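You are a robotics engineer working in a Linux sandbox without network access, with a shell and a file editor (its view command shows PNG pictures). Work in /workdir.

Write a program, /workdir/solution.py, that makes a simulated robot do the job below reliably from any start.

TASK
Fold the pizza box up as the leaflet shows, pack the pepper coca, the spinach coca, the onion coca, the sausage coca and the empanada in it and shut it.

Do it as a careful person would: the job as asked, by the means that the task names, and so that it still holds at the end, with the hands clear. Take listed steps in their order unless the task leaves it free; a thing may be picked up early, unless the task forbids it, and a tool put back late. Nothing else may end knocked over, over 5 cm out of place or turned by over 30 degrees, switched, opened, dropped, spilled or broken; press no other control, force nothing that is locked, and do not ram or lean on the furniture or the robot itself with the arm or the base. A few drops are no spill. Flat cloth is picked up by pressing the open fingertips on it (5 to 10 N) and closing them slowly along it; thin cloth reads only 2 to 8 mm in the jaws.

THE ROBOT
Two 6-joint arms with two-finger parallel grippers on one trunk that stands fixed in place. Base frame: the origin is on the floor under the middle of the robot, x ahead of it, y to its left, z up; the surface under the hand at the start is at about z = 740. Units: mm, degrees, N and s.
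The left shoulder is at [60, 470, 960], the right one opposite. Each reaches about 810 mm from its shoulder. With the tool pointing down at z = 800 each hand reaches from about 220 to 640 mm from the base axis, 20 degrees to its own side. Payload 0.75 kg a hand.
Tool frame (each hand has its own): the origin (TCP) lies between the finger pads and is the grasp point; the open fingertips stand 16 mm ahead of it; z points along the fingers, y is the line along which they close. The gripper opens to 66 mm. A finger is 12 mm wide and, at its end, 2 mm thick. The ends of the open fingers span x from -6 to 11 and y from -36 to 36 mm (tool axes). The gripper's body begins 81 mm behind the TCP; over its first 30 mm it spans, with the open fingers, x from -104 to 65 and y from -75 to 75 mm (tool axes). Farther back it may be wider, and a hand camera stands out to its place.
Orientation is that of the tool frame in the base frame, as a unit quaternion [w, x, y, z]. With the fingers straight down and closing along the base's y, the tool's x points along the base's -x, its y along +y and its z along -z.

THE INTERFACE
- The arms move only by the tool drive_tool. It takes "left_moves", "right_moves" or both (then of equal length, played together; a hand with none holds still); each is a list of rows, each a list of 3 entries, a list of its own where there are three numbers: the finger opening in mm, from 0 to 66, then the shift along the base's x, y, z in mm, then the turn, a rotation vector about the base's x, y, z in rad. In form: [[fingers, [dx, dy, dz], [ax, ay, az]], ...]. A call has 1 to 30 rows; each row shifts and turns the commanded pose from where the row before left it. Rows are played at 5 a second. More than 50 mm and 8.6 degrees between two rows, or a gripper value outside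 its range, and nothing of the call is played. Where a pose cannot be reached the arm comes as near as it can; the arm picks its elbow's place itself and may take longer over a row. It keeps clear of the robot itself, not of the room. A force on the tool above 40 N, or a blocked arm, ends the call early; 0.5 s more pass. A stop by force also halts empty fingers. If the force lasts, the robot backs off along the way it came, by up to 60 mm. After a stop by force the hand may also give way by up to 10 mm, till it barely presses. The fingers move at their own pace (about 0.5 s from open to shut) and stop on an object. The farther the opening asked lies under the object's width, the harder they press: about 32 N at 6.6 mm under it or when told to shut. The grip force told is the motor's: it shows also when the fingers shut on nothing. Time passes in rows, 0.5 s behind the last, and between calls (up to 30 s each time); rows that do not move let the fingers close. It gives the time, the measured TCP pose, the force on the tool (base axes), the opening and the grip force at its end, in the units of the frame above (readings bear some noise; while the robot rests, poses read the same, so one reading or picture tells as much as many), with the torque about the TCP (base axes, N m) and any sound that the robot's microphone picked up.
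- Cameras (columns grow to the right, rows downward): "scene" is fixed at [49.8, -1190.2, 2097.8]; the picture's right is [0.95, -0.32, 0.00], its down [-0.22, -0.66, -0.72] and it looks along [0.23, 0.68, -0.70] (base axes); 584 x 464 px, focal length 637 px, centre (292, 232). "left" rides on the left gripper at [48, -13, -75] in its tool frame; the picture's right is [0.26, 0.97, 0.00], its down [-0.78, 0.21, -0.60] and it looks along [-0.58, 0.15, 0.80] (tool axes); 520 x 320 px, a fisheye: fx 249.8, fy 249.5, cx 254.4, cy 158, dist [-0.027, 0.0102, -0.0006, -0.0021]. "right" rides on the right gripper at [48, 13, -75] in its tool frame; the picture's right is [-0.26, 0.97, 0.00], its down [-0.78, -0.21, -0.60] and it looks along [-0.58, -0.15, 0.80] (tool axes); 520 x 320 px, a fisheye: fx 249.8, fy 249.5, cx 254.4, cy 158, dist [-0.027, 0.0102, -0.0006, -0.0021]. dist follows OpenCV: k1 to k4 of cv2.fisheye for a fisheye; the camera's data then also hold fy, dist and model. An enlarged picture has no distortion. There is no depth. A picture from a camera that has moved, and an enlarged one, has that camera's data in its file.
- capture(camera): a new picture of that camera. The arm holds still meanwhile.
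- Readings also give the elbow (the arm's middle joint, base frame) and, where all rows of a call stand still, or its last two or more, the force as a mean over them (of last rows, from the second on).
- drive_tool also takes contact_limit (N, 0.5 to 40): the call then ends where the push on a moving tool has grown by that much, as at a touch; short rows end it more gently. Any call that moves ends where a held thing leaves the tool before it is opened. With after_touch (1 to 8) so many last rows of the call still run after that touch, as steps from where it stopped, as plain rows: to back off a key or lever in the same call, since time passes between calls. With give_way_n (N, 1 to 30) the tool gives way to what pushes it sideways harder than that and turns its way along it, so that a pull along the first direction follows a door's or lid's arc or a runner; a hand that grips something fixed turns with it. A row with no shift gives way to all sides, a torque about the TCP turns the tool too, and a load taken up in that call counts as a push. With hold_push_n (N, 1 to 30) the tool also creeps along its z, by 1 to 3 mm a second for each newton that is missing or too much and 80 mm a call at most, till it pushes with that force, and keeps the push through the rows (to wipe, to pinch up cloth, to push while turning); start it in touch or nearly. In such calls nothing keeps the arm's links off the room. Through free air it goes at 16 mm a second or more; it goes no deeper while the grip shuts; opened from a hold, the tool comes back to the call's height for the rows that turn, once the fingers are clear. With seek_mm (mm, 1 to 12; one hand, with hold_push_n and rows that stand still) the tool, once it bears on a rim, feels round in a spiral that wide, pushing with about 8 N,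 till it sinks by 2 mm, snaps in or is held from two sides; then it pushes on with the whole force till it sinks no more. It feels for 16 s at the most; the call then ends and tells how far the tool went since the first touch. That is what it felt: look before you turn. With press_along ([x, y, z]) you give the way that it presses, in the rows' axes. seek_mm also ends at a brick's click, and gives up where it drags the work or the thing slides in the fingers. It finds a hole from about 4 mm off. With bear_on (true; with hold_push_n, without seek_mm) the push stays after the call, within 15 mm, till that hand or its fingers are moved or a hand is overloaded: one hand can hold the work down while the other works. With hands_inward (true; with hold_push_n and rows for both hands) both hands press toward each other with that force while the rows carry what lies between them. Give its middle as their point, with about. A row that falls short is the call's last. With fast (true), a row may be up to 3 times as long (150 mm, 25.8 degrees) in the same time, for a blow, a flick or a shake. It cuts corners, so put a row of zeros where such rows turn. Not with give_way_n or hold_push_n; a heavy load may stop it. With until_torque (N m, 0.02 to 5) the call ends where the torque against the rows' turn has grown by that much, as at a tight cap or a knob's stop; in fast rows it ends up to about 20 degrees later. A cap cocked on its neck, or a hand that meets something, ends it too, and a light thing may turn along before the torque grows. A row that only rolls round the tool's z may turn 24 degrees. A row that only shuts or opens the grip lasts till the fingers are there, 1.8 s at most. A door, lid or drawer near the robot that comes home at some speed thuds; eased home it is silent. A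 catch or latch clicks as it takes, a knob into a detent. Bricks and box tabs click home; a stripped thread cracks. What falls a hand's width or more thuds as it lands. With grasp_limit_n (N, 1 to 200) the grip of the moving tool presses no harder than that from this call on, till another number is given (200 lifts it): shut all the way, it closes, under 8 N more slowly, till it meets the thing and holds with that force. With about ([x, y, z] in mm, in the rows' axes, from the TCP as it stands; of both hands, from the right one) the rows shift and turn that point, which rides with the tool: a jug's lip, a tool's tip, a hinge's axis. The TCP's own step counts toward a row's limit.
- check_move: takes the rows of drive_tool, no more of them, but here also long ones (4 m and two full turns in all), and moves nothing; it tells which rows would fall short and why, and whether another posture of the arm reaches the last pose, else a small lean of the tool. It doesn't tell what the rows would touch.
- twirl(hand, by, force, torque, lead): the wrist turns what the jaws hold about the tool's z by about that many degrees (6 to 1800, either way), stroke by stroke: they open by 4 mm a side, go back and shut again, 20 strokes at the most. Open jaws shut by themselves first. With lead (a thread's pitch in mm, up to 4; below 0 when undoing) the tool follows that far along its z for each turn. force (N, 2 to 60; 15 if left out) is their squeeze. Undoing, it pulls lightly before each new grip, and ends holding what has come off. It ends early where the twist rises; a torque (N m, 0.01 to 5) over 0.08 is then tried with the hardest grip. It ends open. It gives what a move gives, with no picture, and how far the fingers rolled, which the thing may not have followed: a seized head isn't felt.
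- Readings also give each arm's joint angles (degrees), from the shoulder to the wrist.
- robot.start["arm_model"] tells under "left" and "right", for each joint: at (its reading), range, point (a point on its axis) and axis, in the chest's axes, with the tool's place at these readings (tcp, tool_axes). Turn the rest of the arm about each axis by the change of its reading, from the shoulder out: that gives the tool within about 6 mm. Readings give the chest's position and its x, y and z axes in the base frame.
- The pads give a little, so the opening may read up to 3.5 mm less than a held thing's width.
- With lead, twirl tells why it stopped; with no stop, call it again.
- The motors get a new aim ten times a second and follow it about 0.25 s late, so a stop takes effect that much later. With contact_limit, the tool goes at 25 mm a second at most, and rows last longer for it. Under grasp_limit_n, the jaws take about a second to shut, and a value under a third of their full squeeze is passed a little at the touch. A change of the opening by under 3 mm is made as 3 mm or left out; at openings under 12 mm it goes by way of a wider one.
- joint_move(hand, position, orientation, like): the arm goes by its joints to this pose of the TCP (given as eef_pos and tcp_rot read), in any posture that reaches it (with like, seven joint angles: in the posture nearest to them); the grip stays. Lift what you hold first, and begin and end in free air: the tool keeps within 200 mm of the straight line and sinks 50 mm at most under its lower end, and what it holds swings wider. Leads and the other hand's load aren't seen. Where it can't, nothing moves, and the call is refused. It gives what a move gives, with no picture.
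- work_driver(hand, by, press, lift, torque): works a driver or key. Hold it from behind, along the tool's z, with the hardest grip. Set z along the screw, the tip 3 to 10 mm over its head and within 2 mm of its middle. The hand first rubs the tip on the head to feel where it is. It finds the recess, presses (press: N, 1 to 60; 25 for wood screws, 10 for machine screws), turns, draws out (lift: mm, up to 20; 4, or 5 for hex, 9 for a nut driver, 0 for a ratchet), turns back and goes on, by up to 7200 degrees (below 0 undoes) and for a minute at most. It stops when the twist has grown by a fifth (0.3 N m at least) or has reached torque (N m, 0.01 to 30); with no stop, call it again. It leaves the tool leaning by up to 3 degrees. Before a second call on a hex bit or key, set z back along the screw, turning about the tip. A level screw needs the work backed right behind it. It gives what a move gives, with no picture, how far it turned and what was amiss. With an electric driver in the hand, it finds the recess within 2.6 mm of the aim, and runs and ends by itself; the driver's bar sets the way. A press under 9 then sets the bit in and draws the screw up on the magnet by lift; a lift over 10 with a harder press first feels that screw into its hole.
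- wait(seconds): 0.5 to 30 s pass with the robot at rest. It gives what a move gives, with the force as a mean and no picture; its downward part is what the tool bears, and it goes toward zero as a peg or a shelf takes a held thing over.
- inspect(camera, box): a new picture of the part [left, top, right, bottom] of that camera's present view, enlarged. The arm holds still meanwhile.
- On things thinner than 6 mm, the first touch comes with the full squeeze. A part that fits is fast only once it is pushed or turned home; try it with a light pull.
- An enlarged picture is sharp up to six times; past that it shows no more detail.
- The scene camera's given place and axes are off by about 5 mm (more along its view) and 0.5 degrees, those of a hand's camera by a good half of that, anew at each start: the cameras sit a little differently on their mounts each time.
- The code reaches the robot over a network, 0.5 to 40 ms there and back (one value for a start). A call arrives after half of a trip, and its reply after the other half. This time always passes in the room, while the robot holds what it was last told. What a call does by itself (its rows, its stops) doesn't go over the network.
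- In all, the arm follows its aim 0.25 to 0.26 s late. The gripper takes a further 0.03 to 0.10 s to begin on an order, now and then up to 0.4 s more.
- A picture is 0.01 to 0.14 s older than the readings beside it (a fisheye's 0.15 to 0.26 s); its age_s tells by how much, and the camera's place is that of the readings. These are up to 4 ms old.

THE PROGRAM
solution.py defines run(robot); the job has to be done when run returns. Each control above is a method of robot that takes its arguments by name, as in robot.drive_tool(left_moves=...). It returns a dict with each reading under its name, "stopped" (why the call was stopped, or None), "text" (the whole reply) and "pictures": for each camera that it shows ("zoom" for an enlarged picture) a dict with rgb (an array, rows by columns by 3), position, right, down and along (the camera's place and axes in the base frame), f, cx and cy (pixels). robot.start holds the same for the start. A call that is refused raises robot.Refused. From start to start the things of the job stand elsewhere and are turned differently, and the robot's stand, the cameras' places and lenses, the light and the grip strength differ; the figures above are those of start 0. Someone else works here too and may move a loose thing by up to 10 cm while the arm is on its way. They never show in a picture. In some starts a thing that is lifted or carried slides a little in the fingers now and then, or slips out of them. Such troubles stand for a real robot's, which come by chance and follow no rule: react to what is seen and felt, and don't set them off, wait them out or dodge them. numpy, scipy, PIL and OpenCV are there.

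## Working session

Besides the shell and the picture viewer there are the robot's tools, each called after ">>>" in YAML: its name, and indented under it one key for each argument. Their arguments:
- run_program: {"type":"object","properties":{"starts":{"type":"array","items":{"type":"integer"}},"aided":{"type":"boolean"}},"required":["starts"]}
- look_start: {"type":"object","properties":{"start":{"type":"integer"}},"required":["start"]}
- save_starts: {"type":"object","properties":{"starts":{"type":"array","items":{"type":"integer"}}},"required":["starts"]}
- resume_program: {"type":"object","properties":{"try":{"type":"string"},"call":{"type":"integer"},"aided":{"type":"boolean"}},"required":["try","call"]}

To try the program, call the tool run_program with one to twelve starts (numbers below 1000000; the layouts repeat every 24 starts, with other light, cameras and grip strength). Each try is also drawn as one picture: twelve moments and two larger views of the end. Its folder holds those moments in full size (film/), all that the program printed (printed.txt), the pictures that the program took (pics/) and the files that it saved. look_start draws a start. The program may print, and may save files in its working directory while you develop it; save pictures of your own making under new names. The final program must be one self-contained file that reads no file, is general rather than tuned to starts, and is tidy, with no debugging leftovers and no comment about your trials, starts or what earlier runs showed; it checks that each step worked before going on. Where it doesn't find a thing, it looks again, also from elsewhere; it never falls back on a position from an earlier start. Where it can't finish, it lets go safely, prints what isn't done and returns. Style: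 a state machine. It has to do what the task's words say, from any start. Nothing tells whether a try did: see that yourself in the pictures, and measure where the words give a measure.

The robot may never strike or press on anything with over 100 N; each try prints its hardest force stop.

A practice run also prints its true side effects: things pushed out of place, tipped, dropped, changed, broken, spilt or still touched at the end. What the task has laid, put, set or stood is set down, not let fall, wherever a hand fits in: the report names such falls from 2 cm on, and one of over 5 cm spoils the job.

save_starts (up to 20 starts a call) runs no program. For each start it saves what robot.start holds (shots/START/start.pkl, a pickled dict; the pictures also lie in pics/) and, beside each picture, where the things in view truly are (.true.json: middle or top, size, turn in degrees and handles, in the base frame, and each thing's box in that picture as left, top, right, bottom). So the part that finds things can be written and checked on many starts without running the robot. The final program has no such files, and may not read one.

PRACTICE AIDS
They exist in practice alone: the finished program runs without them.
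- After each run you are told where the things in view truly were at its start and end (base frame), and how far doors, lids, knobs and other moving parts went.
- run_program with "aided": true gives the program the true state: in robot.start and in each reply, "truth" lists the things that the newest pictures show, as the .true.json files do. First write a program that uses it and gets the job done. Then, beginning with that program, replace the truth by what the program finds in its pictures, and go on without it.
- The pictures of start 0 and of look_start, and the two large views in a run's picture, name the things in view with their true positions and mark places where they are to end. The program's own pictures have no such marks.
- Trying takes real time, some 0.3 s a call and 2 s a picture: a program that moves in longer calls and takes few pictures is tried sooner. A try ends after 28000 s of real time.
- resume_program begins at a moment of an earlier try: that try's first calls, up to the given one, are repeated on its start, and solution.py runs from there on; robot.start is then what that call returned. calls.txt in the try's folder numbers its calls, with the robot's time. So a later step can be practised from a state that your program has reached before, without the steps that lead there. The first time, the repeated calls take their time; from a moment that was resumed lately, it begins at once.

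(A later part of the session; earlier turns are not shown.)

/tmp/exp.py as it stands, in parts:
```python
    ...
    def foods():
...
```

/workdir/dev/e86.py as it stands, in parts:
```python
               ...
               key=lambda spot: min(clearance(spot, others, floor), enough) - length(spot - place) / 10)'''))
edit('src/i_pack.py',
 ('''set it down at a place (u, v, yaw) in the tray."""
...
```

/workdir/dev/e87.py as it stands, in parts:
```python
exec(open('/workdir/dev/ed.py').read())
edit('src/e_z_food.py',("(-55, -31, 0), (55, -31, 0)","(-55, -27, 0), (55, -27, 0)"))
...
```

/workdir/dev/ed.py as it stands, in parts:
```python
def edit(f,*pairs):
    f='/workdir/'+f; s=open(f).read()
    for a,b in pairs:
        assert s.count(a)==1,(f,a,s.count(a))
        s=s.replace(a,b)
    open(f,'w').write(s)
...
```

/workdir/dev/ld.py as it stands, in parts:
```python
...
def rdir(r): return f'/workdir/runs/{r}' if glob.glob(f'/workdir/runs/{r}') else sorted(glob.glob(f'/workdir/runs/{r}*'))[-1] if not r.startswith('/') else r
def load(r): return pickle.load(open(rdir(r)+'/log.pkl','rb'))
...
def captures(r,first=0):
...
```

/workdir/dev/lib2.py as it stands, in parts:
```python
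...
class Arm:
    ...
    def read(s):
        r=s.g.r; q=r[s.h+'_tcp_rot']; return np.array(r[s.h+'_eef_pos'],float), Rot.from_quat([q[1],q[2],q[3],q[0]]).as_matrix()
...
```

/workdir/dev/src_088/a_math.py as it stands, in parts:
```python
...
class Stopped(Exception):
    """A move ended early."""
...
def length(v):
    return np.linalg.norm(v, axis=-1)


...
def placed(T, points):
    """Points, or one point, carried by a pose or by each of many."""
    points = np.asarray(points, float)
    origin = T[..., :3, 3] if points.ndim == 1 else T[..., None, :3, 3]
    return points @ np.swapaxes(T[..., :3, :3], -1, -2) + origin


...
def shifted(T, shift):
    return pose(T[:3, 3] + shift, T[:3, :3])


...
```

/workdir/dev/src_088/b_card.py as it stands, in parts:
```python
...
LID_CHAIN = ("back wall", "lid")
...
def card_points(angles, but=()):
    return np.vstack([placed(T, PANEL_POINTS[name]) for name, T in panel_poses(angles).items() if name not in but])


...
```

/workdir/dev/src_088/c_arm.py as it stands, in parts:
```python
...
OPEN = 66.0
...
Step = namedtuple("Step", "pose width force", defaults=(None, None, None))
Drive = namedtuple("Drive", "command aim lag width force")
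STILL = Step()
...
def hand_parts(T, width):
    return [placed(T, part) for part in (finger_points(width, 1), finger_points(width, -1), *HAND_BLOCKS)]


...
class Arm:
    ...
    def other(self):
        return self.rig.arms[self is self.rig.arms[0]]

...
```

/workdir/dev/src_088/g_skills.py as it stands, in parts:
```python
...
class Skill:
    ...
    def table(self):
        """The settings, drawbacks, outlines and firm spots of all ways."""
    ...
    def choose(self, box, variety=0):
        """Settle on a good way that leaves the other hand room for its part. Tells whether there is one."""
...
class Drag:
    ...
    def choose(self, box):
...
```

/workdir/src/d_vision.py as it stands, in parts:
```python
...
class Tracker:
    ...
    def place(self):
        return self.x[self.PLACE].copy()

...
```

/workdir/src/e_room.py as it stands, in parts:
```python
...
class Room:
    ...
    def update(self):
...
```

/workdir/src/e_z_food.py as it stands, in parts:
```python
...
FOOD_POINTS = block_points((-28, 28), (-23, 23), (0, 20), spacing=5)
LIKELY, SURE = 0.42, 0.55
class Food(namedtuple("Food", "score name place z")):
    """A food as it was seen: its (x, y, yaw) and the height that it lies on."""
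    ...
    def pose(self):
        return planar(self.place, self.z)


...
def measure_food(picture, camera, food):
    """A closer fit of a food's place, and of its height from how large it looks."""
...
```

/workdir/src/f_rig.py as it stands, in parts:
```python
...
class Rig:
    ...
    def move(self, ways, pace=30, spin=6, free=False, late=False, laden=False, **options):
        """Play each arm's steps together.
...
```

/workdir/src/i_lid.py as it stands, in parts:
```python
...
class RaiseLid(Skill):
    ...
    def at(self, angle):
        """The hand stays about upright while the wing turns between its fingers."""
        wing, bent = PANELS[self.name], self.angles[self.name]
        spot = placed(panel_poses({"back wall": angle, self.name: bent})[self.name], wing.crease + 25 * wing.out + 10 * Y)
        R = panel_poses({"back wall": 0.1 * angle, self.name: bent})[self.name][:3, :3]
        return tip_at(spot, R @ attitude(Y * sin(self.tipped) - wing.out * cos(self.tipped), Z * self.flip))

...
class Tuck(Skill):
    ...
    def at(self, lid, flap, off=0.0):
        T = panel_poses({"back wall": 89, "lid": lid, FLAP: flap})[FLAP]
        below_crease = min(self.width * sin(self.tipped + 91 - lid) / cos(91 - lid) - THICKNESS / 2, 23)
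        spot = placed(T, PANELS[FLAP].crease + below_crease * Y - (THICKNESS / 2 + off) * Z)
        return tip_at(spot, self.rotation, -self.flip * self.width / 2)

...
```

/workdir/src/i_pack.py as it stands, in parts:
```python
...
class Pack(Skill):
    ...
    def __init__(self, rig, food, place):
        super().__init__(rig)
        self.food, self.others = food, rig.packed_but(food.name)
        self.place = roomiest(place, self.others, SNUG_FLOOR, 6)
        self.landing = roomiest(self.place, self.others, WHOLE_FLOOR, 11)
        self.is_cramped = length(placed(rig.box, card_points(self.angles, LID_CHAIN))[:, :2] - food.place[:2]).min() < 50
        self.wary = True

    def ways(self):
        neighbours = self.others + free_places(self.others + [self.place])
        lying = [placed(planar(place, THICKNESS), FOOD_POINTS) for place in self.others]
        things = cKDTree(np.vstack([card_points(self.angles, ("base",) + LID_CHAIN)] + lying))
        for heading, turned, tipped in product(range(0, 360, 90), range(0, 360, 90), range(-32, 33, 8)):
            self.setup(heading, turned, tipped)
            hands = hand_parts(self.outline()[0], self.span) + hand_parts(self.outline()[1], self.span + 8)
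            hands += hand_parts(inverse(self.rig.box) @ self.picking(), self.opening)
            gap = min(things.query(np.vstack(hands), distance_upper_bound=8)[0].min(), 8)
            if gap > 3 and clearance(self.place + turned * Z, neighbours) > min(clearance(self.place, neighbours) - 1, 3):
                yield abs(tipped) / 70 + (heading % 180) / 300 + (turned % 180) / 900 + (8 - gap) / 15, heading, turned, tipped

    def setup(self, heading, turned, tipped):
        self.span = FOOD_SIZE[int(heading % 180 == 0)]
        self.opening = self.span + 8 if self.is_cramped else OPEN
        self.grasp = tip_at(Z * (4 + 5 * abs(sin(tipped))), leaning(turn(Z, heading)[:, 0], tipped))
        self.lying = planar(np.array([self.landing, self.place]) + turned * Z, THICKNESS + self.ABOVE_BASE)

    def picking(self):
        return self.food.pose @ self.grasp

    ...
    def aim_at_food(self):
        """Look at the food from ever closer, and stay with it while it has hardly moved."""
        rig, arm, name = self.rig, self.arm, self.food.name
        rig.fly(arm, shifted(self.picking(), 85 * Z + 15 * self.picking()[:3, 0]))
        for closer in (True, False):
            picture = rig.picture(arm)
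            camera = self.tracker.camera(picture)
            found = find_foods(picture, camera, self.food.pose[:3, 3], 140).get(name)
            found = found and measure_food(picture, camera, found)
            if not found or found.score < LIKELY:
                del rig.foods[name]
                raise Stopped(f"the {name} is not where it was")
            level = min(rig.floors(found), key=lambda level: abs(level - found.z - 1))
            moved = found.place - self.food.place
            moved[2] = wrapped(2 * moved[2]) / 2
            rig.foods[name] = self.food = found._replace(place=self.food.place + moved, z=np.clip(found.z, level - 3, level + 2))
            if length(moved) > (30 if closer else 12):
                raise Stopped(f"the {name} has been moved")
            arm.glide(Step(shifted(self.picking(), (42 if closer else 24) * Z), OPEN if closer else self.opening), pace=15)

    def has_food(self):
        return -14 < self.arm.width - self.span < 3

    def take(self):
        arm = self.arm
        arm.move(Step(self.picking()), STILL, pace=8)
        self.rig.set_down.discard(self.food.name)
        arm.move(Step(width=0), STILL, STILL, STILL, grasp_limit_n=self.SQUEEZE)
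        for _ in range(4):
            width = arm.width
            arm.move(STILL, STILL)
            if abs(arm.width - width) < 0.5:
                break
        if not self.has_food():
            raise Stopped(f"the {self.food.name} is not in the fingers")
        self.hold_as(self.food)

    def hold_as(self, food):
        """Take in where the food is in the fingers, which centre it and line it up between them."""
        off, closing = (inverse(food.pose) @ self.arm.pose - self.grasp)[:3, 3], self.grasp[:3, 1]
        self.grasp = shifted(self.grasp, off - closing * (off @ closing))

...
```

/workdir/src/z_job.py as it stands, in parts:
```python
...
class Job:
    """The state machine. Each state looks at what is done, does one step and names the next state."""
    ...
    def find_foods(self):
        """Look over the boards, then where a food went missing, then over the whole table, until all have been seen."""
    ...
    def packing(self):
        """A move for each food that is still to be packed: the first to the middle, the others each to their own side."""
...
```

```bash
cd /workdir; sed -n 1,175p src/g_skills.py; grep -n "def hand_parts" -A22 src/*.py | cut -d- -f3-
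```

```text
# ---------------------------------------------------------------- moves on the box

Way = namedtuple("Way", "merit arm settings path")


class Skill:
    """A move that can be made in several ways, each given by a few tool poses in the box's frame."""
    ENOUGH, WIDTH, BERTH = 1.2, OPEN, 20

    def __init__(self, rig, angles=None):
        self.rig, self.tracker = rig, rig.tracker
        self.angles = rig.angles if angles is None else angles
        self.way, self.arm, self.helpers, self.raises = None, None, [], []

    def ways(self):
        """Each way's drawback, followed by its settings."""
        raise NotImplementedError

    def setup(self, *settings):
        raise NotImplementedError

    def outline(self):
        """The poses that the hand must be able to take, in their order."""
        raise NotImplementedError

    def firm_spots(self):
        """The points that the hand presses on, which need the table under them."""
        return [np.zeros(3)]

    # ---- planning

    @cached_property
    def table(self):
        """The settings, drawbacks, outlines and firm spots of all ways."""
        rows = []
        for drawback, *settings in self.ways():
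            self.setup(*settings)
            rows.append((settings, drawback, self.outline(), self.firm_spots()))
        settings, *columns = zip(*rows) if rows else ([], [], np.zeros((0, 1, 4, 4)), np.zeros((0, 1, 3)))
        return (settings, *map(np.array, columns))

    @cached_property
    def rising_card(self):
        """The card's corners on their way up."""
        return np.vstack([np.zeros((0, 3))] + [card_corners({**self.angles, name: angle})
                                               for name in self.raises for angle in (30, 90)])

    def ratings(self, arm, boxes):
        """How comfortable each way is for an arm, with the box at each of these poses."""
        *_, paths, spots = self.table
        firm = (placed(boxes[:, None], spots)[..., 0].min(-1) - Room.FIRM_FROM) / 5 + 1
        free = (Room.stand_gap(boxes, self.rising_card)[:, None] - 4) / 10
        return np.minimum(self.rig.comfort(arm, boxes[:, None, None] @ paths), np.minimum(firm, free))

    def best_comfort(self, arm, boxes):
        parts = np.array_split(boxes, len(boxes) * len(self.table[0]) // 20000 + 1)
        return np.concatenate([self.ratings(arm, part).max(1, initial=-9) for part in parts])

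    def comfort(self, boxes):
        """How comfortable the best way is, the other hand's part included."""
        best = np.full(len(boxes), -9.0)
        for arm in self.rig.arms:
            comfort = self.best_comfort(arm, boxes)
            for helper in self.helpers:
                likely = comfort > np.maximum(best, 0)
                comfort[likely] = np.minimum(comfort[likely], helper.best_comfort(arm.other, boxes[likely]))
            best = np.maximum(best, comfort)
        return best

    def ranked(self, arms, box):
        """The ways that can be played, the best first."""
        found = [Way(min(comfort, self.ENOUGH) - drawback * np.clip(comfort, 0.3, 1), arm, settings, box @ path) for arm in arms
                 for comfort, settings, drawback, path in zip(self.ratings(arm, box[None])[0], *self.table[:3]) if comfort > 0]
        return sorted(found, key=lambda way: -way.merit)

    def adopt(self, way):
        self.way, self.arm = way, way.arm
        self.setup(*way.settings)

    def swept(self, ways):
        """The room that an arm needs for each of its ways, coming and going included."""
        paths = np.array([way.path for way in ways])
        return ways[0].arm.cloud(np.concatenate([paths, pose(70 * Z) @ paths[:, [0, -1]]], 1), self.WIDTH)

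    def choose(self, box, variety=0):
        """Settle on a good way that leaves the other hand room for its part. Tells whether there is one."""
        options = []
        for arm in self.rig.arms:
            ways = self.ranked([arm], box)
            for way in ways[:4] + ways[4::len(ways) // 8 + 1]:
                self.adopt(way)
                parts = [helper.beside(self, box) for helper in self.helpers]
                if all(parts):
                    options.append((way.merit + sum(part.merit for part in parts) / 2, way, parts))
        options.sort(key=lambda option: -option[0])
        good = [option for option in options if option[0] > options[0][0] - 0.5]
        if good:
            _, way, parts = good[variety % len(good)]
            for skill, part in zip([self] + self.helpers, [way] + parts):
                skill.adopt(part)
        return bool(good)

    def beside(self, main, box):
        """The other hand's best way that keeps clear of a move, if there is one."""
        taken, ways, best = cKDTree(self.taken_by(main, box)), self.ranked([main.arm.other], box), None
        while ways and not (best and best.merit >= ways[0].merit):
            some, ways = ways[:40], ways[40:]
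            for way, gap in zip(some, taken.query(self.swept(some)[:, ::3], distance_upper_bound=50)[0].min(1)):
                merit = way.merit + (min(gap, 50) - 50) / 15
                if gap > self.BERTH and not (best and best.merit >= merit):
                    best = way._replace(merit=merit)
        return best

    def taken_by(self, main, box):
        return main.swept([main.way])[0]

    # ---- playing

    @property
    def lookout(self):
        """The hand that has a good view of the work when the move is over."""
        return self.arm

    def step(self, T=None, width=None, force=None):
        """A step given in the box's frame."""
        box = self.rig.box
        return Step(None if T is None else box @ T, width, None if force is None else box[:3, :3] @ force)

    def tip(self, y=0.0, x=2.5):
        """Where a spot of the fingertips' plane is, in the box's frame."""
        return placed(inverse(self.rig.box) @ self.arm.pose, [x, y, FINGERTIP])

    def fly(self, T, width=None):
        self.rig.fly(self.arm, self.rig.box @ T, self.WIDTH if width is None else width)

    def sight(self, T, width=None):
        """Hover at a pose and take a close look at the box."""
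        self.fly(T, width)
        self.tracker.loosen(2.5, 1)
        if not self.rig.look(self.arm):
            raise Stopped("the box is not where it was")

    def hover(self, T, width=None):
        """Come to rest at a pose in free air."""
        self.arm.glide(self.step(T, width), pace=15)
        if length(difference(self.arm.aim, self.rig.box @ T)[:3]) > 2:
            self.arm.glide(self.step(T), pace=15)

    def let_go(self):
        lift_off(self.rig, self.arm)


class Hold(Skill):
    """Press the box to the table with both fingertips, on card that lies flat, while it stays or moves some way."""

    def __init__(self, rig, spots, travel=np.zeros(3), angles=None):
        super().__init__(rig, angles)
        self.spots, self.travel = spots, travel

    def ways(self):
        raised = card_points(self.angles)
        raised = cKDTree(np.vstack([raised[raised[:, 2] > 9], Z * 1e3]))
        fingers = np.vstack(hand_parts(np.eye(4), self.WIDTH)[:2])
        for spot, heading, tipped in product(self.spots, range(0, 360, 30), (8, 22, 36)):
            self.setup(spot, heading, tipped)
            if raised.query(placed(self.pressing, fingers), distance_upper_bound=12)[0].min() > 9:
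                yield tipped / 70 + length(spot - self.spots[0]) / 250, spot, heading, tipped

    def setup(self, spot, heading, tipped):
        self.spot = np.r_[spot, THICKNESS]
        self.pressing = tip_at(self.spot, leaning(turn(Z, heading)[:, 0], tipped), x=7.0)

    def outline(self):
src/c_arm.py:43:def hand_parts(T, width):
    return [placed(T, part) for part in (finger_points(width, 1), finger_points(width, -1), *HAND_BLOCKS)]


class Linkage:
    """The kinematics of one arm: yaw, shoulder and elbow, then a roll, pitch, roll wrist."""

    def __init__(self, shoulder):
        self.shoulder = np.array(shoulder, float)

    def forward(self, q):
        """The tool's pose, and the points and axes of the joints."""
        upper = turn(Z, q[0]) @ turn(Y, q[1] + ELBOW_CRANK)
        fore = upper @ turn(Y, q[2] - ELBOW_CRANK)
        rolled = fore @ turn(Z, q[3])
        R = rolled @ turn(Y, q[4]) @ turn(Z, q[5])
        elbow = self.shoulder + UPPER_ARM * upper[:, 2]
        wrist = elbow + FOREARM * fore[:, 2]
        return (pose(wrist + HAND * R[:, 2], R), np.array([self.shoulder, self.shoulder, elbow, wrist, wrist, wrist]),
                np.array([Z, upper[:, 1], upper[:, 1], fore[:, 2], rolled[:, 1], R[:, 2]]))

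    def pose(self, q):
        return self.forward(q)[0]
```

```bash
cd /workdir; cat > /tmp/e4.py <<'E'
exec(open('/workdir/dev/ed.py').read())
edit('src/i_pack.py',
('''        self.is_cramped = length(placed(rig.box, card_points(self.angles, LID_CHAIN))[:, :2] - food.place[:2]).min() < 50
        self.wary = True
''','''        self.wary = True
        self.note_surroundings()

    def note_surroundings(self):
        """The tray and the other foods may leave the fingers little room where the food lies."""
        loose = [placed(other.pose, FOOD_POINTS) for other in self.rig.foods.values() if other.name != self.food.name]
        tray = placed(self.rig.box, card_points(self.angles, LID_CHAIN))
        self.loose = cKDTree(np.vstack(loose + [np.zeros(3)]))
        self.is_cramped = length(np.vstack(loose + [tray])[:, :2] - self.food.place[:2]).min() < 50

    @property
    def opening(self):
        return self.span + 8 if self.is_cramped else OPEN

    def room(self):
        """How far the open fingers stay from the foods that lie round this one."""
        return self.loose.query(np.vstack(hand_parts(self.picking(), self.opening)), distance_upper_bound=12)[0].min()
'''),
('''distance_upper_bound=8)[0].min(), 8)''','''distance_upper_bound=8)[0].min(), self.room() - 3, 8)'''),
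('''        self.opening = self.span + 8 if self.is_cramped else OPEN
        self.grasp''','''        self.grasp'''),
('''            found = find_foods(picture, camera, self.food.pose[:3, 3], 140).get(name)
            found = found and measure_food(picture, camera, found)
''','''            seen = find_foods(picture, camera, self.food.pose[:3, 3], 140)
            rig.foods.update({other: food for other, food in seen.items() if other in rig.foods and food.score > SURE})
            found = name in seen and measure_food(picture, camera, seen[name])
'''),
('''                raise Stopped(f"the {name} has been moved")
''','''                raise Stopped(f"the {name} has been moved")
            self.note_surroundings()
            if self.room() < 4:
                raise Stopped(f"the fingers have no room at the {name}")
'''),
('''        for _ in range(4):
            width = arm.width
            arm.move(STILL, STILL)
            if abs(arm.width - width) < 0.5:
                break
        if not self.has_food():
            raise Stopped(f"the {self.food.name} is not in the fingers")
        self.hold_as(self.food)
''','''        self.wait_for_fingers()
        if arm.width > self.span + 3:
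            # So light a grip stalls if the fingertips bear on the board.
            arm.move(Step(shifted(arm.aim, 3 * Z)), STILL, STILL)
            self.wait_for_fingers()
        if not self.has_food():
            raise Stopped(f"the {self.food.name} is not in the fingers")
        self.hold_as(self.food)

    def wait_for_fingers(self):
        for _ in range(4):
            width = self.arm.width
            self.arm.move(STILL, STILL)
            if abs(self.arm.width - width) < 0.5:
                break
'''))
E
python3 /tmp/e4.py; cat > dev/q25.py <<'E'
"close looks at foods: what is seen of the neighbours, against the truth"
exec(open('/workdir/dev/ld.py').read())
for r in sys.argv[1:]:
    L,K=load(r); T={}; at={}
    for l in L: T={**T,**l['foods']}; at[l['n']]=T
    for l,p,cam,rig in captures(r,400):
        if 'aim_at_food' not in l['where']: continue
        T=at[l['n']]; arm=p.arm; name=min(T,key=lambda n:length(np.array(T[n]['centre'])[:2]-arm.pose[:2,3]))
        c=np.array(T[name]['centre']); F=find_foods(p,cam,c-10*Z,140)
        if name not in F: print(r[-3:],l['n'],name[:3],'unseen'); continue
        e0=F[name].place[:2]-c[:2]
        near={n:t for n,t in T.items() if n!=name and length(np.array(t['centre'])-c)<125}
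        print(r[-3:],l['n'],name[:3],f'{F[name].score:.2f}',' '.join(f"{n[:3]} d{length(np.array(t['centre'])-c):.0f} "+(f"{F[n].score:.2f} e{(F[n].place[:2]-t['centre'][:2]-e0).round().astype(int)}" if n in F else '-') for n,t in near.items()),*[f'FALSE {n[:3]} {f.score:.2f}' for n,f in F.items() if length(f.place[:2]-T[n]['centre'][:2])>25])
E
python3 dev/q25.py 091_start111 091_start106 091_start110 091_start98 091_start109
```

```text
111 492 pep 0.78 spi d85 0.52 e[-3  1]
111 494 pep 0.76 spi d57 -
111 503 pep 0.80 spi d57 0.67 e[-1  2]
111 505 pep 0.79 spi d57 0.53 e[-2  0]
111 524 spi 0.77 oni d93 -
111 526 spi 0.75 oni d93 -
111 546 oni 0.63 
111 548 oni 0.58 
111 568 sau 0.80 emp d85 -
111 570 sau 0.77 emp d85 - FALSE spi 0.44
111 589 emp 0.75 
111 591 emp 0.68 
106 544 pep 0.76 spi d85 0.48 e[-1  0]
106 546 pep 0.79 spi d85 -
106 564 spi 0.74 oni d84 -
106 566 spi 0.70 oni d84 -
106 586 oni 0.69 
106 588 oni 0.63 
106 609 sau 0.86 emp d85 -
106 611 sau 0.86 emp d85 -
106 629 emp 0.81 
106 631 emp 0.45 
106 639 emp 0.81 
106 641 emp 0.65 
110 533 pep 0.81 spi d85 0.44 e[3 2]
110 535 pep 0.78 spi d85 -
110 552 spi 0.70 oni d84 -
110 554 spi 0.73 oni d84 -
110 571 oni 0.62 
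110 573 oni 0.43 
110 591 oni 0.65 
110 593 oni 0.48 
110 612 sau 0.83 emp d85 -
110 614 sau 0.84 emp d85 -
110 632 emp 0.79 
110 634 emp 0.75 
t98 589 pep 0.75 spi d85 -
t98 591 pep 0.77 spi d85 -
t98 608 spi 0.72 oni d85 -
t98 610 spi 0.68 oni d85 -
t98 630 oni 0.56 
t98 632 oni 0.55 
t98 653 sau 0.83 emp d85 -
t98 655 sau 0.84 emp d85 -
t98 673 emp 0.81 
t98 675 emp 0.74 
t98 687 emp 0.79 
t98 689 emp 0.74 
t98 701 emp 0.83 
t98 703 emp 0.82 
109 540 pep 0.79 spi d85 -
109 542 pep 0.78 spi d85 -
109 559 spi 0.71 oni d86 -
109 561 spi 0.70 oni d86 -
109 581 oni 0.69 
109 583 oni 0.66 
109 606 sau 0.79 emp d85 -
109 608 sau 0.82 emp d85 -
109 626 emp 0.83 
109 628 emp 0.76 
109 647 spi 0.76 pep d59 - oni d110 - sau d71 0.70 e[0 0] emp d115 -
109 649 spi 0.76 pep d59 - oni d110 - sau d71 0.54 e[ 0 -2] emp d115 -
```

```bash
cd /workdir; cat > /tmp/e5.py <<'E'
exec(open('/workdir/dev/ed.py').read())
edit('src/i_pack.py',
('distance_upper_bound=12)','distance_upper_bound=15)'),('self.room() - 3, 8)','self.room() - 6, 8)'),('self.room() < 4','self.room() < 6'),
('''            rig.foods.update({other: food for other, food in seen.items() if other in rig.foods and food.score > SURE})
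''','''            for other in seen.keys() & rig.foods.keys():
                if seen[other].score > SURE or length((seen[other].place - rig.foods[other].place)[:2]) < 25:
                    rig.foods[other] = seen[other]
'''))
E
python3 /tmp/e5.py; cat > dev/q26.py <<'E'
exec(open('/workdir/dev/ld.py').read())
def job_at(r,n):
    state,m=pickle.load(open(rdir(r)+'/marks.pkl','rb'))[n]
    class R: start=pickle.load(open('/workdir/shots/0/start.pkl','rb'))
    job=Job(R); rig=job.rig; rig.tracker.x,rig.tracker.P,rig.reply=m['x'],m['P'],m['reply']; rig.room.__dict__.update(m['room']); job.__dict__.update(m['job'])
    F,rig.packed,rig.set_down,rig.clicks=m['food']; rig.foods={n:Food(*f) for n,f in F.items()}
    for a,(d,b) in zip(rig.arms,m['arms']): a.drive,a.bias=Drive(*d),b
    return job
if __name__=='__main__':
  for r,n in (('091_start111',489),('091_start111',500),('091_start106',0),('091_start110',0)):
    M=pickle.load(open(rdir(r)+'/marks.pkl','rb'))
    for k in [n] if n else [k for k in sorted(M) if M[k][0]=='pack' and M[k][1]['food'][0]]:
        job=job_at(r,k); m=job.packing()[0]; ok=m.choose(job.rig.box)
        print(r,k,m.food.name,ok and (m.way.settings,round(m.way.merit,2),m.opening,m.room().round(1)),Counter(s[0] for s in m.table[0]),[f.place.round() for f in job.rig.foods.values()][:3] if n else '')
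E
python3 dev/q26.py
```

```text
091_start111 489 pepper coca ([0, 0, 0], np.float64(1.0), 66.0, np.float64(inf)) Counter({90: 18, 270: 18, 0: 17, 180: 17}) [array([396., 452.,  96.]), array([480., 473.,  96.]), array([315., 435., 102.])]
091_start111 500 pepper coca ([270, 0, 0], np.float64(0.41), np.float64(64.0), np.float64(inf)) Counter({90: 16, 270: 16}) [array([396., 452.,  96.]), array([448., 475.,  98.]), array([315., 435., 102.])]
091_start106 530 pepper coca ([0, 0, 0], np.float64(1.0), 66.0, np.float64(inf)) Counter({90: 18, 270: 18, 0: 17, 180: 17}) 
091_start106 542 pepper coca ([0, 0, 0], np.float64(1.0), 66.0, np.float64(inf)) Counter({90: 18, 270: 18, 0: 17, 180: 17}) 
091_start106 562 spinach coca ([0, 0, 0], np.float64(1.0), 66.0, np.float64(inf)) Counter({0: 13, 90: 13, 180: 13, 270: 13}) 
091_start106 583 onion coca ([0, 0, 0], np.float64(1.0), 66.0, np.float64(inf)) Counter({0: 16, 180: 16, 90: 15, 270: 15}) 
091_start106 605 sausage coca ([0, 0, 0], np.float64(1.0), 66.0, np.float64(inf)) Counter({0: 19, 90: 19, 180: 19, 270: 19}) 
091_start106 627 empanada ([0, 0, 0], np.float64(1.0), 66.0, np.float64(inf)) Counter({90: 18, 0: 16, 180: 16, 270: 16}) 
091_start106 637 empanada ([0, 0, 0], np.float64(1.0), 66.0, np.float64(inf)) Counter({0: 20, 180: 20, 90: 18, 270: 18}) 
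091_start110 518 pepper coca False Counter({90: 18, 270: 18, 0: 17, 180: 17}) 
091_start110 531 pepper coca ([0, 0, 0], np.float64(0.88), 66.0, np.float64(inf)) Counter({270: 18, 0: 17, 180: 17, 90: 14}) 
091_start110 550 spinach coca ([0, 0, 0], np.float64(1.0), 66.0, np.float64(inf)) Counter({0: 23, 180: 23, 90: 15, 270: 15}) 
091_start110 569 onion coca ([0, 0, -8], np.float64(0.74), 66.0, np.float64(inf)) Counter({0: 22, 180: 22, 90: 18, 270: 18}) 
091_start110 589 onion coca ([0, 0, -8], np.float64(0.74), 66.0, np.float64(inf)) Counter({0: 22, 180: 22, 90: 18, 270: 18}) 
091_start110 609 sausage coca ([0, 180, 0], np.float64(0.36), 66.0, np.float64(inf)) Counter({0: 4, 180: 4}) 
091_start110 630 empanada ([0, 180, 0], np.float64(0.36), 66.0, np.float64(inf)) Counter({0: 5, 180: 5}) 
```

```bash
cd /workdir; cat src/a_math.py src/b_card.py src/c_arm.py
```

```text
"""Folds a pizza box from its flat blank, packs five pastries in it and shuts it.

The hand cameras keep track of the box's place and of the angle of each crease, and of how far the arms
truly are from their readings. A state machine picks each next step from what they see.
Units: mm, degrees, N. Poses are 4 x 4 matrices.
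"""
import copy
import re
from collections import Counter, namedtuple
from contextlib import suppress
from functools import cached_property, lru_cache
from itertools import islice, product

import cv2
import numpy as np
from scipy import ndimage
from scipy.spatial import cKDTree
from scipy.spatial.transform import Rotation

X, Y, Z = np.eye(3)
NO_FORCE = np.zeros(3)
TABLE = 740.0
FINGERTIP = 16.0
STAND_EDGE = 170.0  # the robot's stand overhangs the table up to this x


class Stopped(Exception):
    """A move ended early."""


class Stuck(Exception):
    """The job cannot go on."""


# ---------------------------------------------------------------- geometry

def sin(degrees):
    return np.sin(np.radians(degrees))


def cos(degrees):
    return np.cos(np.radians(degrees))


def bearing(y, x):
    return np.degrees(np.arctan2(y, x))


def wrapped(degrees):
    return (degrees + 180) % 360 - 180


def length(v):
    return np.linalg.norm(v, axis=-1)


def unit(v):
    v = np.asarray(v, float)
    return v / (length(v)[..., None] + 1e-12)


def capped(v, most):
    return v * min(1, most / (length(v) + 1e-9))


def turn(axis, degrees=1.0):
    return cv2.Rodrigues(np.radians(degrees) * np.asarray(axis, float))[0]


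def pose(place=(0, 0, 0), rotation=np.eye(3)):
    T = np.eye(4)
    T[:3, :3], T[:3, 3] = rotation, place
    return T


def planar(places, z=TABLE):
    """The poses of things that lie at (x, y, yaw)."""
    x, y, yaw = np.moveaxis(np.asarray(places, float), -1, 0)
    T = np.tile(np.eye(4), np.shape(x) + (1, 1))
    T[..., 0, 0], T[..., 0, 1], T[..., 1, 0], T[..., 1, 1] = cos(yaw), -sin(yaw), sin(yaw), cos(yaw)
    T[..., 0, 3], T[..., 1, 3], T[..., 2, 3] = x, y, z
    return T


def inverse(T):
    return np.linalg.inv(T)


def placed(T, points):
    """Points, or one point, carried by a pose or by each of many."""
    points = np.asarray(points, float)
    origin = T[..., :3, 3] if points.ndim == 1 else T[..., None, :3, 3]
    return points @ np.swapaxes(T[..., :3, :3], -1, -2) + origin


def difference(a, b):
    """The shift and the turn (a rotation vector in degrees) that take pose b to pose a."""
    return np.r_[a[:3, 3] - b[:3, 3], np.degrees(Rotation.from_matrix(a[:3, :3] @ b[:3, :3].T).as_rotvec())]


def nudged(T, change):
    return pose(T[:3, 3] + change[:3], turn(change[3:]) @ T[:3, :3])


def shifted(T, shift):
    return pose(T[:3, 3] + shift, T[:3, :3])


def backed(T, distance):
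    """A tool pose drawn back along its fingers."""
    return shifted(T, -distance * T[:3, 2])


def swing(point, axis, degrees):
    R = turn(axis, degrees)
    return pose(point - R @ point, R)


def lean(toward, degrees):
    """Straight down, tipped toward a level direction."""
    return unit(toward) * sin(degrees) - Z * cos(degrees)


def attitude(along, closing):
    """The tool's rotation with the fingers along one direction and closing along another."""
    z = unit(along)
    y = unit(closing - z * (closing @ z))
    return np.c_[np.cross(y, z), y, z]


def leaning(toward, degrees):
    """The tool's rotation with the fingers tipped one way and closing across it; their tips then grip best."""
    return attitude(lean(toward, degrees), np.cross(Z, toward))


def tip_at(point, R, y=0.0, x=2.5):
    """The tool's pose that puts the spot (x, y) of its fingertips' plane at a point."""
    return pose(point - R @ [x, y, FINGERTIP], R)


def grid(*axes):
    return np.stack(np.meshgrid(*axes, indexing="ij"), -1).reshape(-1, len(axes)).astype(float)


def rectangle(long, wide):
    return np.array([(1, 1, 0), (-1, 1, 0), (-1, -1, 0), (1, -1, 0)]) * [long / 2, wide / 2, 0]


# ---------------------------------------------------------------- the box
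# Its frame: the origin on the table under the middle of the base, u across the box, v from the front to
# the lid. Each panel is given as it lies in the flat blank, with a point of its crease and the way out.

Panel = namedtuple("Panel", "parent crease out outline")
THICKNESS = 3.0
WALL = 51.2
SIDES = ("right side", "left side")
FRONT_EARS = ("right front ear", "left front ear")
BACK_EARS = ("right back ear", "left back ear")
WINGS = ("right lid wing", "left lid wing")
FRONT_CHAIN = ("front wall", "wall top", "inner wall")
FLAP = "lid flap"
LID_CHAIN = ("back wall", "lid")


def blank_panels():
    def strip(parent, v0, v1, half0, half1):
        outline = np.array([(half0, v0), (half1, v1), (-half1, v1), (-half0, v0)])
        return Panel(parent, Y * v0, Y * np.sign(v1 - v0), outline)

    panels = {
        "base": strip(None, -91.5, 91.5, 101.5, 101.5),
        "front wall": strip("base", -91.5, -142.7, 102, 102),
        "wall top": strip("front wall", -142.7, -149.2, 98, 98),
        "inner wall": strip("wall top", -149.2, -199.8, 98, 95),
        "back wall": strip("base", 91.5, 142.7, 102, 102),
        "lid": strip("back wall", 142.7, 315.6, 97, 97),
        FLAP: strip("lid", 315.6, 357.6, 92, 80)}
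    side = np.array([(101.5, -88.2), (152.7, -88.2), (152.7, 88.2), (101.5, 88.2)])
    ear = np.array([(104.5, 88.2), (150.9, 88.2), (150.9, 127), (141, 146.8), (104.5, 146.8)])
    wing = np.array([(97, 149), (108, 152), (116, 159), (124, 169), (132, 182), (139, 196), (139, 292.5), (97, 308)])
    for k, u in enumerate((1, -1)):
        panels[SIDES[k]] = Panel("base", X * u * 101.5, X * u, side * [u, 1])
        panels[WINGS[k]] = Panel("lid", np.array([u * 97, 245, 0.0]), X * u, wing * [u, 1])
        for names, v in ((FRONT_EARS, -1), (BACK_EARS, 1)):
            panels[names[k]] = Panel(SIDES[k], np.array([u * 101.5, v * 88.2, 0]), Y * v, ear * [u, v])
    return panels


PANELS = blank_panels()
CREASES = list(PANELS)[1:]
SLOTS = [np.array([(37, -87), (74, -87), (74, -83), (37, -83)]) * [u, 1.0] for u in (1, -1)]
TABS = [np.array([(38.5, -202.4), (71.5, -202.4), (71.5, -199), (38.5, -199)]) * [u, 1.0] for u in (1, -1)]


def panel_poses(angles):
    """For each panel the pose that takes it from the flat blank's middle plane to where it is folded."""
    poses = {"base": pose(Z * THICKNESS / 2)}
    for name in CREASES:
        panel = PANELS[name]
        poses[name] = poses[panel.parent] @ swing(panel.crease, np.cross(panel.out, Z), angles.get(name, 0))
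    return poses


def hangs_on(name, crease):
    return name is not None and (name == crease or hangs_on(PANELS[name].parent, crease))


def filled(outline, spacing=8):
    """Points all over a flat panel."""
    corners = outline.astype(np.float32)
    inner = [p for p in grid(*map(np.arange, corners.min(0), corners.max(0), (spacing, spacing)))
             if cv2.pointPolygonTest(corners, tuple(p), False) > 0]
    rim = [np.linspace(a, b, int(length(a - b) / 5) + 2) for a, b in zip(outline, np.roll(outline, 1, 0))]
    return np.pad(np.vstack(inner + rim), ((0, 0), (0, 1)))


PANEL_POINTS = {name: filled(panel.outline) for name, panel in PANELS.items()}


def card_points(angles, but=()):
    return np.vstack([placed(T, PANEL_POINTS[name]) for name, T in panel_poses(angles).items() if name not in but])


def card_corners(angles):
    return np.vstack([placed(T, np.pad(PANELS[name].outline, ((0, 0), (0, 1))))
                      for name, T in panel_poses(angles).items()])


def springback(bent):
    """Where a crease comes to rest after it was bent this far."""
    return np.maximum(0.63 * bent - 10.5, 0)


class Solid:
    """The box as slabs with white faces and brown cut edges, to tell which edges a camera can see."""
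    BROWN, WHITE = 0, 1
    MOST_FACES = 10

    def __init__(self):
        slabs = [(name, panel.outline, THICKNESS / 2, False) for name, panel in PANELS.items()]
        slabs += [("inner wall", tab, THICKNESS / 2, False) for tab in TABS]
        slabs += [("base", slot, THICKNESS / 2 + 0.05, True) for slot in SLOTS]
        self.owners = [list(PANELS).index(slab[0]) for slab in slabs]
        self.planes = np.tile([0, 0, 1, -1e4], (len(slabs), self.MOST_FACES, 1))
        self.colours = np.zeros(self.planes.shape[:2], int)
        samples = []
        for k, (name, outline, half, is_hole) in enumerate(slabs):
            self.planes[k, :2] = [0, 0, 1, -half], [0, 0, -1, -half]
            self.colours[k, :2] = self.BROWN if is_hole else self.WHITE
            corners = np.pad(outline, ((0, 0), (0, 1)))
            for face, (a, b) in enumerate(zip(corners, np.roll(corners, 1, 0)), 2):
                normal = unit(np.cross(b - a, Z))
                normal *= np.sign(normal @ (a - corners.mean(0)))
                self.planes[k, face] = np.r_[normal, -normal @ a]
                creased = not is_hole and self.is_crease(name, a, b)
                self.colours[k, face] = self.WHITE if creased else self.BROWN
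                count = int(length(b - a) / 6) + 1
                for share, z in product((np.arange(count) + 0.5) / count, (half,) if is_hole else (half, -half)):
                    samples.append((a + (b - a) * share + Z * z, unit(b - a), self.owners[k], 1.5 if creased else 0.25))
        self.points, self.tangents, self.panels, self.doubt = map(np.array, zip(*samples))
        self.turns_with = np.array([[hangs_on(name, crease) for crease in CREASES] for name in PANELS])

    @staticmethod
    def is_crease(name, a, b):
        return any(abs((np.array([a, b]) - panel.crease) @ panel.out).max() < 0.1
                   for other, panel in PANELS.items() if name in (other, panel.parent))

    def cast(self, poses, origin, rays):
        """The colour that each ray meets, and how far away."""
        planes = (self.planes @ inverse(poses[self.owners])).astype(np.float32)
        height = planes[..., :3] @ origin.astype(np.float32) + planes[..., 3]
        slope = (rays.astype(np.float32) @ planes[..., :3].reshape(-1, 3).T).reshape((len(rays),) + height.shape)
        slope[slope == 0] = 1e-9
        reach = -height / slope
        entry = np.where(slope < 0, reach, 0)
        near, far = entry.max(2), np.where(slope > 0, reach, 1e6).min(2)
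        near[(near >= far) | (near <= 0)] = 1e6
        each, slab = np.arange(len(rays)), near.argmin(1)
        depth = near[each, slab]
        return np.where(depth < 1e6, self.colours[slab, entry[each, slab].argmax(1)], self.BROWN), depth

    def edges(self, angles, origin, pixel, among=slice(None)):
        """The visible borders of white card: points, directions away from the white, and which samples."""
        poses = np.array(list(panel_poses(angles).values()))
        index = np.arange(len(self.points))[among]
        T = poses[self.panels[index]]
        points = np.einsum("nij,nj->ni", T[:, :3, :3], self.points[index]) + T[:, :3, 3]
        rays = unit(points - origin)
        across = np.cross(rays, np.einsum("nij,nj->ni", T[:, :3, :3], self.tangents[index]))
        keep = (self.cast(poses, origin, rays)[1] > length(points - origin) - 0.8) & (length(across) > 0.3)
        index, points, rays, across = index[keep], points[keep], rays[keep], unit(across[keep])
        before, after = (self.cast(poses, origin, rays + across * pixel * side)[0] for side in (-0.6, 0.6))
        keep = before + after == self.WHITE
        return points[keep], (across * (before - after)[:, None])[keep], index[keep]

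    @staticmethod
    def crease_axes(angles):
        poses = panel_poses(angles)
        return (np.array([placed(poses[name], PANELS[name].crease) for name in CREASES]),
                np.array([poses[name][:3, :3] @ np.cross(PANELS[name].out, Z) for name in CREASES]))


SOLID = Solid()


# ---------------------------------------------------------------- the arms

UPPER_ARM, FOREARM, HAND, ELBOW_CRANK = 305.86, 300.0, 199.7, 11.236
WRIST_REACH = 592.0
JOINT_FRICTION = np.array([0.1, 0.68, 0.3, 0.2, 0.28, 0.2])
JOINT_STIFFNESS = np.array([900, 5000, 4000, 200, 1300, 180.0])
OPEN = 66.0
DOWN = np.diag([-1.0, 1.0, -1.0])

Step = namedtuple("Step", "pose width force", defaults=(None, None, None))
Drive = namedtuple("Drive", "command aim lag width force")
STILL = Step()
RELAX = Step(force=NO_FORCE)


def block_points(*spans, spacing=14):
    points = grid(*[np.linspace(a, b, int((b - a) / spacing) + 2) for a, b in spans])
    return points[((points == points.min(0)) | (points == points.max(0))).any(1)]


@lru_cache
def finger_points(width, side):
    """One wedge-shaped finger, in the tool's frame."""
    points = []
    for depth in np.linspace(0, 97, 14):
        taper = min(depth, 60) * 0.36
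        for x, y in product(np.linspace(-4 - taper, 8 + taper, 4), (max(0, depth - 25) * 0.1, 2 + taper)):
            points.append((x, side * (width / 2 + y), FINGERTIP - depth))
    return np.array(points)


HAND_BLOCKS = [block_points((-22, 22), (-75, 75), (-111, -81)), block_points((36, 62), (-25, 25), (-88, -63)),
               block_points((-104, -40), (-21, 21), (-150, -95)), block_points((-35, 33), (-28, 28), (-215, -81))]
FOREARM_POINTS = np.array([(along, 32 * cos(a), 32 * sin(a)) for along in range(0, 320, 24) for a in range(0, 360, 45)])
HAND_CORNERS = np.vstack([grid((-22, 22), (-75, 75), (-111, -81)), grid((-104, -40), (-21, 21), (-150, -95)),
                          grid((62,), (-25, 25), (-88, -63)), grid((0,), (0,), (-215,))])
FINGER_CORNERS = np.vstack([grid((2.5,), (-35, 35), (FINGERTIP,)), grid((-15, 19), (-46, 46), (-14,)),
                            grid((-26, 30), (-57, 57), (-44,))])


def hand_parts(T, width):
    return [placed(T, part) for part in (finger_points(width, 1), finger_points(width, -1), *HAND_BLOCKS)]


class Linkage:
    """The kinematics of one arm: yaw, shoulder and elbow, then a roll, pitch, roll wrist."""

    def __init__(self, shoulder):
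        self.shoulder = np.array(shoulder, float)

    def forward(self, q):
        """The tool's pose, and the points and axes of the joints."""
        upper = turn(Z, q[0]) @ turn(Y, q[1] + ELBOW_CRANK)
        fore = upper @ turn(Y, q[2] - ELBOW_CRANK)
        rolled = fore @ turn(Z, q[3])
        R = rolled @ turn(Y, q[4]) @ turn(Z, q[5])
        elbow = self.shoulder + UPPER_ARM * upper[:, 2]
        wrist = elbow + FOREARM * fore[:, 2]
        return (pose(wrist + HAND * R[:, 2], R), np.array([self.shoulder, self.shoulder, elbow, wrist, wrist, wrist]),
                np.array([Z, upper[:, 1], upper[:, 1], fore[:, 2], rolled[:, 1], R[:, 2]]))

    def pose(self, q):
        return self.forward(q)[0]

    def tip_jacobian(self, q):
        """The fingertips' shift for each radian of each joint."""
        T, points, axes = self.forward(q)
        return np.cross(axes, placed(T, Z * FINGERTIP) - points).T

    def joints(self, T, least_bend=0.0):
        """The joint angles for a pose, or for each of many. Out of reach, the elbow is as straight as it may be."""
        wrist = T[..., :3, 3] - HAND * T[..., :3, 2] - self.shoulder
        out, up = length(wrist[..., :2]), wrist[..., 2]
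        stretch = (out ** 2 + up ** 2 - UPPER_ARM ** 2 - FOREARM ** 2) / (2 * UPPER_ARM * FOREARM)
        bend = np.degrees(np.arccos(np.clip(stretch, -1, cos(least_bend))))
        yaw = bearing(wrist[..., 1], wrist[..., 0])
        tilt = bearing(out, up) - bearing(FOREARM * sin(bend), UPPER_ARM + FOREARM * cos(bend))
        c, s, cy, sy = (v[..., None] for v in (cos(tilt + bend), sin(tilt + bend), cos(yaw), sin(yaw)))
        ahead, y = cy * T[..., 0, :3] + sy * T[..., 1, :3], cy * T[..., 1, :3] - sy * T[..., 0, :3]
        x, z = c * ahead - s * T[..., 2, :3], s * ahead + c * T[..., 2, :3]
        pitch = np.degrees(np.arccos(np.clip(z[..., 2], -1, 1)))
        return np.stack([yaw, tilt - ELBOW_CRANK, bend + ELBOW_CRANK, bearing(y[..., 2], x[..., 2]), pitch,
                         bearing(z[..., 1], -z[..., 0])], -1)

    def joints_near(self, T, near):
        q = self.joints(T, 13)
        both = near + wrapped(np.array([q, q * [1, 1, 1, 1, -1, 1] + [0, 0, 0, 180, 0, 180]]) - near)
        return both[abs(both - near).sum(1).argmin()]

    def parts(self, T, width):
        """Points on the fingers, the hand and the forearm, for a pose or for each of many."""
        q = self.joints(T)
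        heading, tilt = planar(q[..., :1] * Z)[..., :3, :3], q[..., 1:2] + ELBOW_CRANK
        elbow = self.shoulder + UPPER_ARM * (heading[..., 0] * sin(tilt) + Z * cos(tilt))
        along = unit(placed(T, -HAND * Z) - elbow)
        axes = np.stack([along, heading[..., 1], np.cross(along, heading[..., 1])], -2)
        return hand_parts(T, width) + [elbow[..., None, :] + FOREARM_POINTS @ axes]


class Arm:
    """One soft arm. Poses given to it are true ones: it allows for its offsets, friction and give."""

    def __init__(self, rig, name):
        self.rig, self.name = rig, name
        self.side = 1 if name == "left" else -1
        self.linkage = Linkage((60, 470 * self.side, 960))
        self.parking = pose((290, 450 * self.side, 990), DOWN)
        self.usual_joints = np.array([-45 * self.side, 25, 85, 0, 65, 0])
        self.drive = Drive(self.read_pose(), self.read_joints(), np.zeros(6), self.width, NO_FORCE)
        self.bias = np.zeros(6)
        self.fixed_lag = None
        self.holding = False

    def reading(self, what):
        return self.rig.reply[f"{self.name}_{what}"]

    def read_pose(self):
        return pose(self.reading("eef_pos"), Rotation.from_quat(np.roll(self.reading("tcp_rot"), -1)).as_matrix())

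    def read_joints(self):
        return self.linkage.joints(self.read_pose())

    @property
    def width(self):
        return float(np.clip(self.reading("width"), 0, OPEN))

    @property
    def felt(self):
        return np.array(self.reading("contact_force"))

    def true(self, q):
        return self.rig.tracker.true_joints(self, q)

    def motor(self, q):
        return self.rig.tracker.motor_joints(self, q)

    @property
    def pose(self):
        return self.linkage.pose(self.true(self.read_joints()))

    @property
    def aim(self):
        return self.linkage.pose(self.true(self.drive.aim))

    @property
    def other(self):
        return self.rig.arms[self is self.rig.arms[0]]

    def outward(self, point):
        return unit((point - self.linkage.shoulder) * [1, 1, 0])

    def natural(self, point, tipped=0.0):
        """The rotation in which the arm reaches for a point with its wrist unrolled."""
        return leaning(self.outward(point), tipped)

    def cloud(self, paths, width=OPEN):
        """The room that the arm takes along a path of poses, or along each of many."""
        points = np.concatenate(self.linkage.parts(np.asarray(paths), width), -2)
        return points.reshape(points.shape[:-3] + (-1, 3))

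    def ease(self, paths):
        """How far the joints stay from their limits along each path of poses; below 0 it cannot be played."""
        q = self.motor(self.linkage.joints(paths))
        rolls = abs(np.unwrap(q[..., [3, 5]], period=360, axis=-2)).max(-1)
        return np.min([(67 - q[..., 1]) / 5, (q[..., 2] - 27) / 18, (150 - q[..., 2]) / 8, (q[..., 4] - 14) / 8,
                       (120 - q[..., 4]) / 5, (165 - rolls) / 10], axis=(0, -1))

    def miss(self):
        """How far the fingertips are from where they should be."""
        return placed(self.aim, Z * FINGERTIP) - placed(self.pose, Z * FINGERTIP)

    def force_to_arrive(self, axes=3, most=14.0):
        """The push that makes up for that miss; with two axes, only its level part."""
        J = self.linkage.tip_jacobian(self.read_joints())[:axes]
        give = np.radians(J / JOINT_STIFFNESS) @ J.T + 0.15 * np.eye(axes)
        force = self.drive.force.copy()
        force[:axes] = capped(force[:axes] + 0.85 * np.linalg.solve(give, self.miss()[:axes]), most)
        return force

    def push_for(self, reading, most=34.0):
        """The downward push that brings the force read to about so much."""
        lacking = np.sqrt(max(reading ** 2 - self.felt[:2] @ self.felt[:2], 100)) - self.felt[2]
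        return -Z * np.clip(-self.drive.force[2] + np.clip(0.8 * lacking, -8, 12), 0, most)

    def fix_lag(self, start, end):
        """Keep the allowance for friction steady through a move in touch, so that the push does not jump."""
        self.fixed_lag = 0.85 * np.clip(wrapped(self.linkage.joints(end) - self.linkage.joints(start)), -1, 1)

    def plan(self, steps, pace, spin):
        """The drive's state after each row on the way through these steps."""
        _, q, lag, width, force = self.drive
        here, states = self.aim, []
        for step in steps:
            goal = here if step.pose is None else step.pose
            push = force if step.force is None else step.force
            width = width if step.width is None else float(np.clip(step.width, 0, OPEN))
            way = difference(goal, here)
            count = int(np.ceil(max(length(way[:3]) / pace, length(way[3:]) / spin, length(push - force) / 5, 1) - 1e-6))
            for share in np.arange(1, count + 1) / count:
                last, q = q, self.motor(self.linkage.joints_near(nudged(here, way * share), self.true(q)))
                lag = np.clip(lag + (q - last) / 0.06, -1, 1) if self.fixed_lag is None else self.fixed_lag
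                now = force + (push - force) * share
                lead = JOINT_FRICTION * lag + now @ self.linkage.tip_jacobian(q) / JOINT_STIFFNESS
                states.append(Drive(nudged(self.linkage.pose(q + lead), self.bias), q, lag, width, now))
            here, force = goal, push
        return states

    def learn_bias(self):
        """In free air: take in how far from its command the arm has come to rest."""
        q = self.read_joints()
        rest = self.linkage.pose(q + JOINT_FRICTION * self.drive.lag)
        self.drive, self.bias = self.drive._replace(aim=q), difference(self.drive.command, rest)
        if length(self.bias[3:]) > 6:
            self.drive, self.bias = self.drive._replace(command=rest), np.zeros(6)

    def take_stop(self):
        """After a stop the command lies where the tool has got to."""
        here = self.read_pose()
        self.drive = Drive(here, self.linkage.joints(nudged(here, -self.bias)), np.zeros(6), self.drive.width, NO_FORCE)
        self.fixed_lag = None

    def take_shortfall(self):
        lead = difference(self.drive.command, self.linkage.pose(self.drive.aim))
        self.drive = self.drive._replace(command=nudged(self.read_pose(), lead), aim=self.read_joints())

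    def within_reach(self, T):
        """A pose, drawn in toward the shoulder as far as it takes."""
        wrist = placed(T, -HAND * Z) - self.linkage.shoulder
        beyond = length(wrist[:2]) - np.sqrt(max(WRIST_REACH ** 2 - wrist[2] ** 2, 0))
        return shifted(T, -max(beyond, 0) * unit(wrist * [1, 1, 0]))

    def route(self, goal, width=None, height=0.0):
        """Steps that rise, cross over while the joints turn the way their ranges allow, and come down."""
        start = self.aim
        q0, q1 = self.true(self.drive.aim), self.linkage.joints(goal)
        level = max(start[2, 3], goal[2, 3], height)
        shares = np.linspace(0, 1, int(abs(q1 - q0).max() / 20) + 2)[0 if level > start[2, 3] + 3 else 1:]
        places = [np.r_[start[:2, 3] + (goal - start)[:2, 3] * share, level] for share in shares]
        poses = [pose(place, self.linkage.pose(q0 + (q1 - q0) * share)[:3, :3]) for place, share in zip(places, shares)]
        return [Step(self.within_reach(T), width if share else None) for T, share in zip(poses, shares)] + [Step(goal, width)]

    def move(self, *steps, **options):
        self.rig.move({self: steps}, **options)

    def glide(self, *steps, pace=45):
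        self.move(*steps, pace=pace, spin=8, free=True)
```

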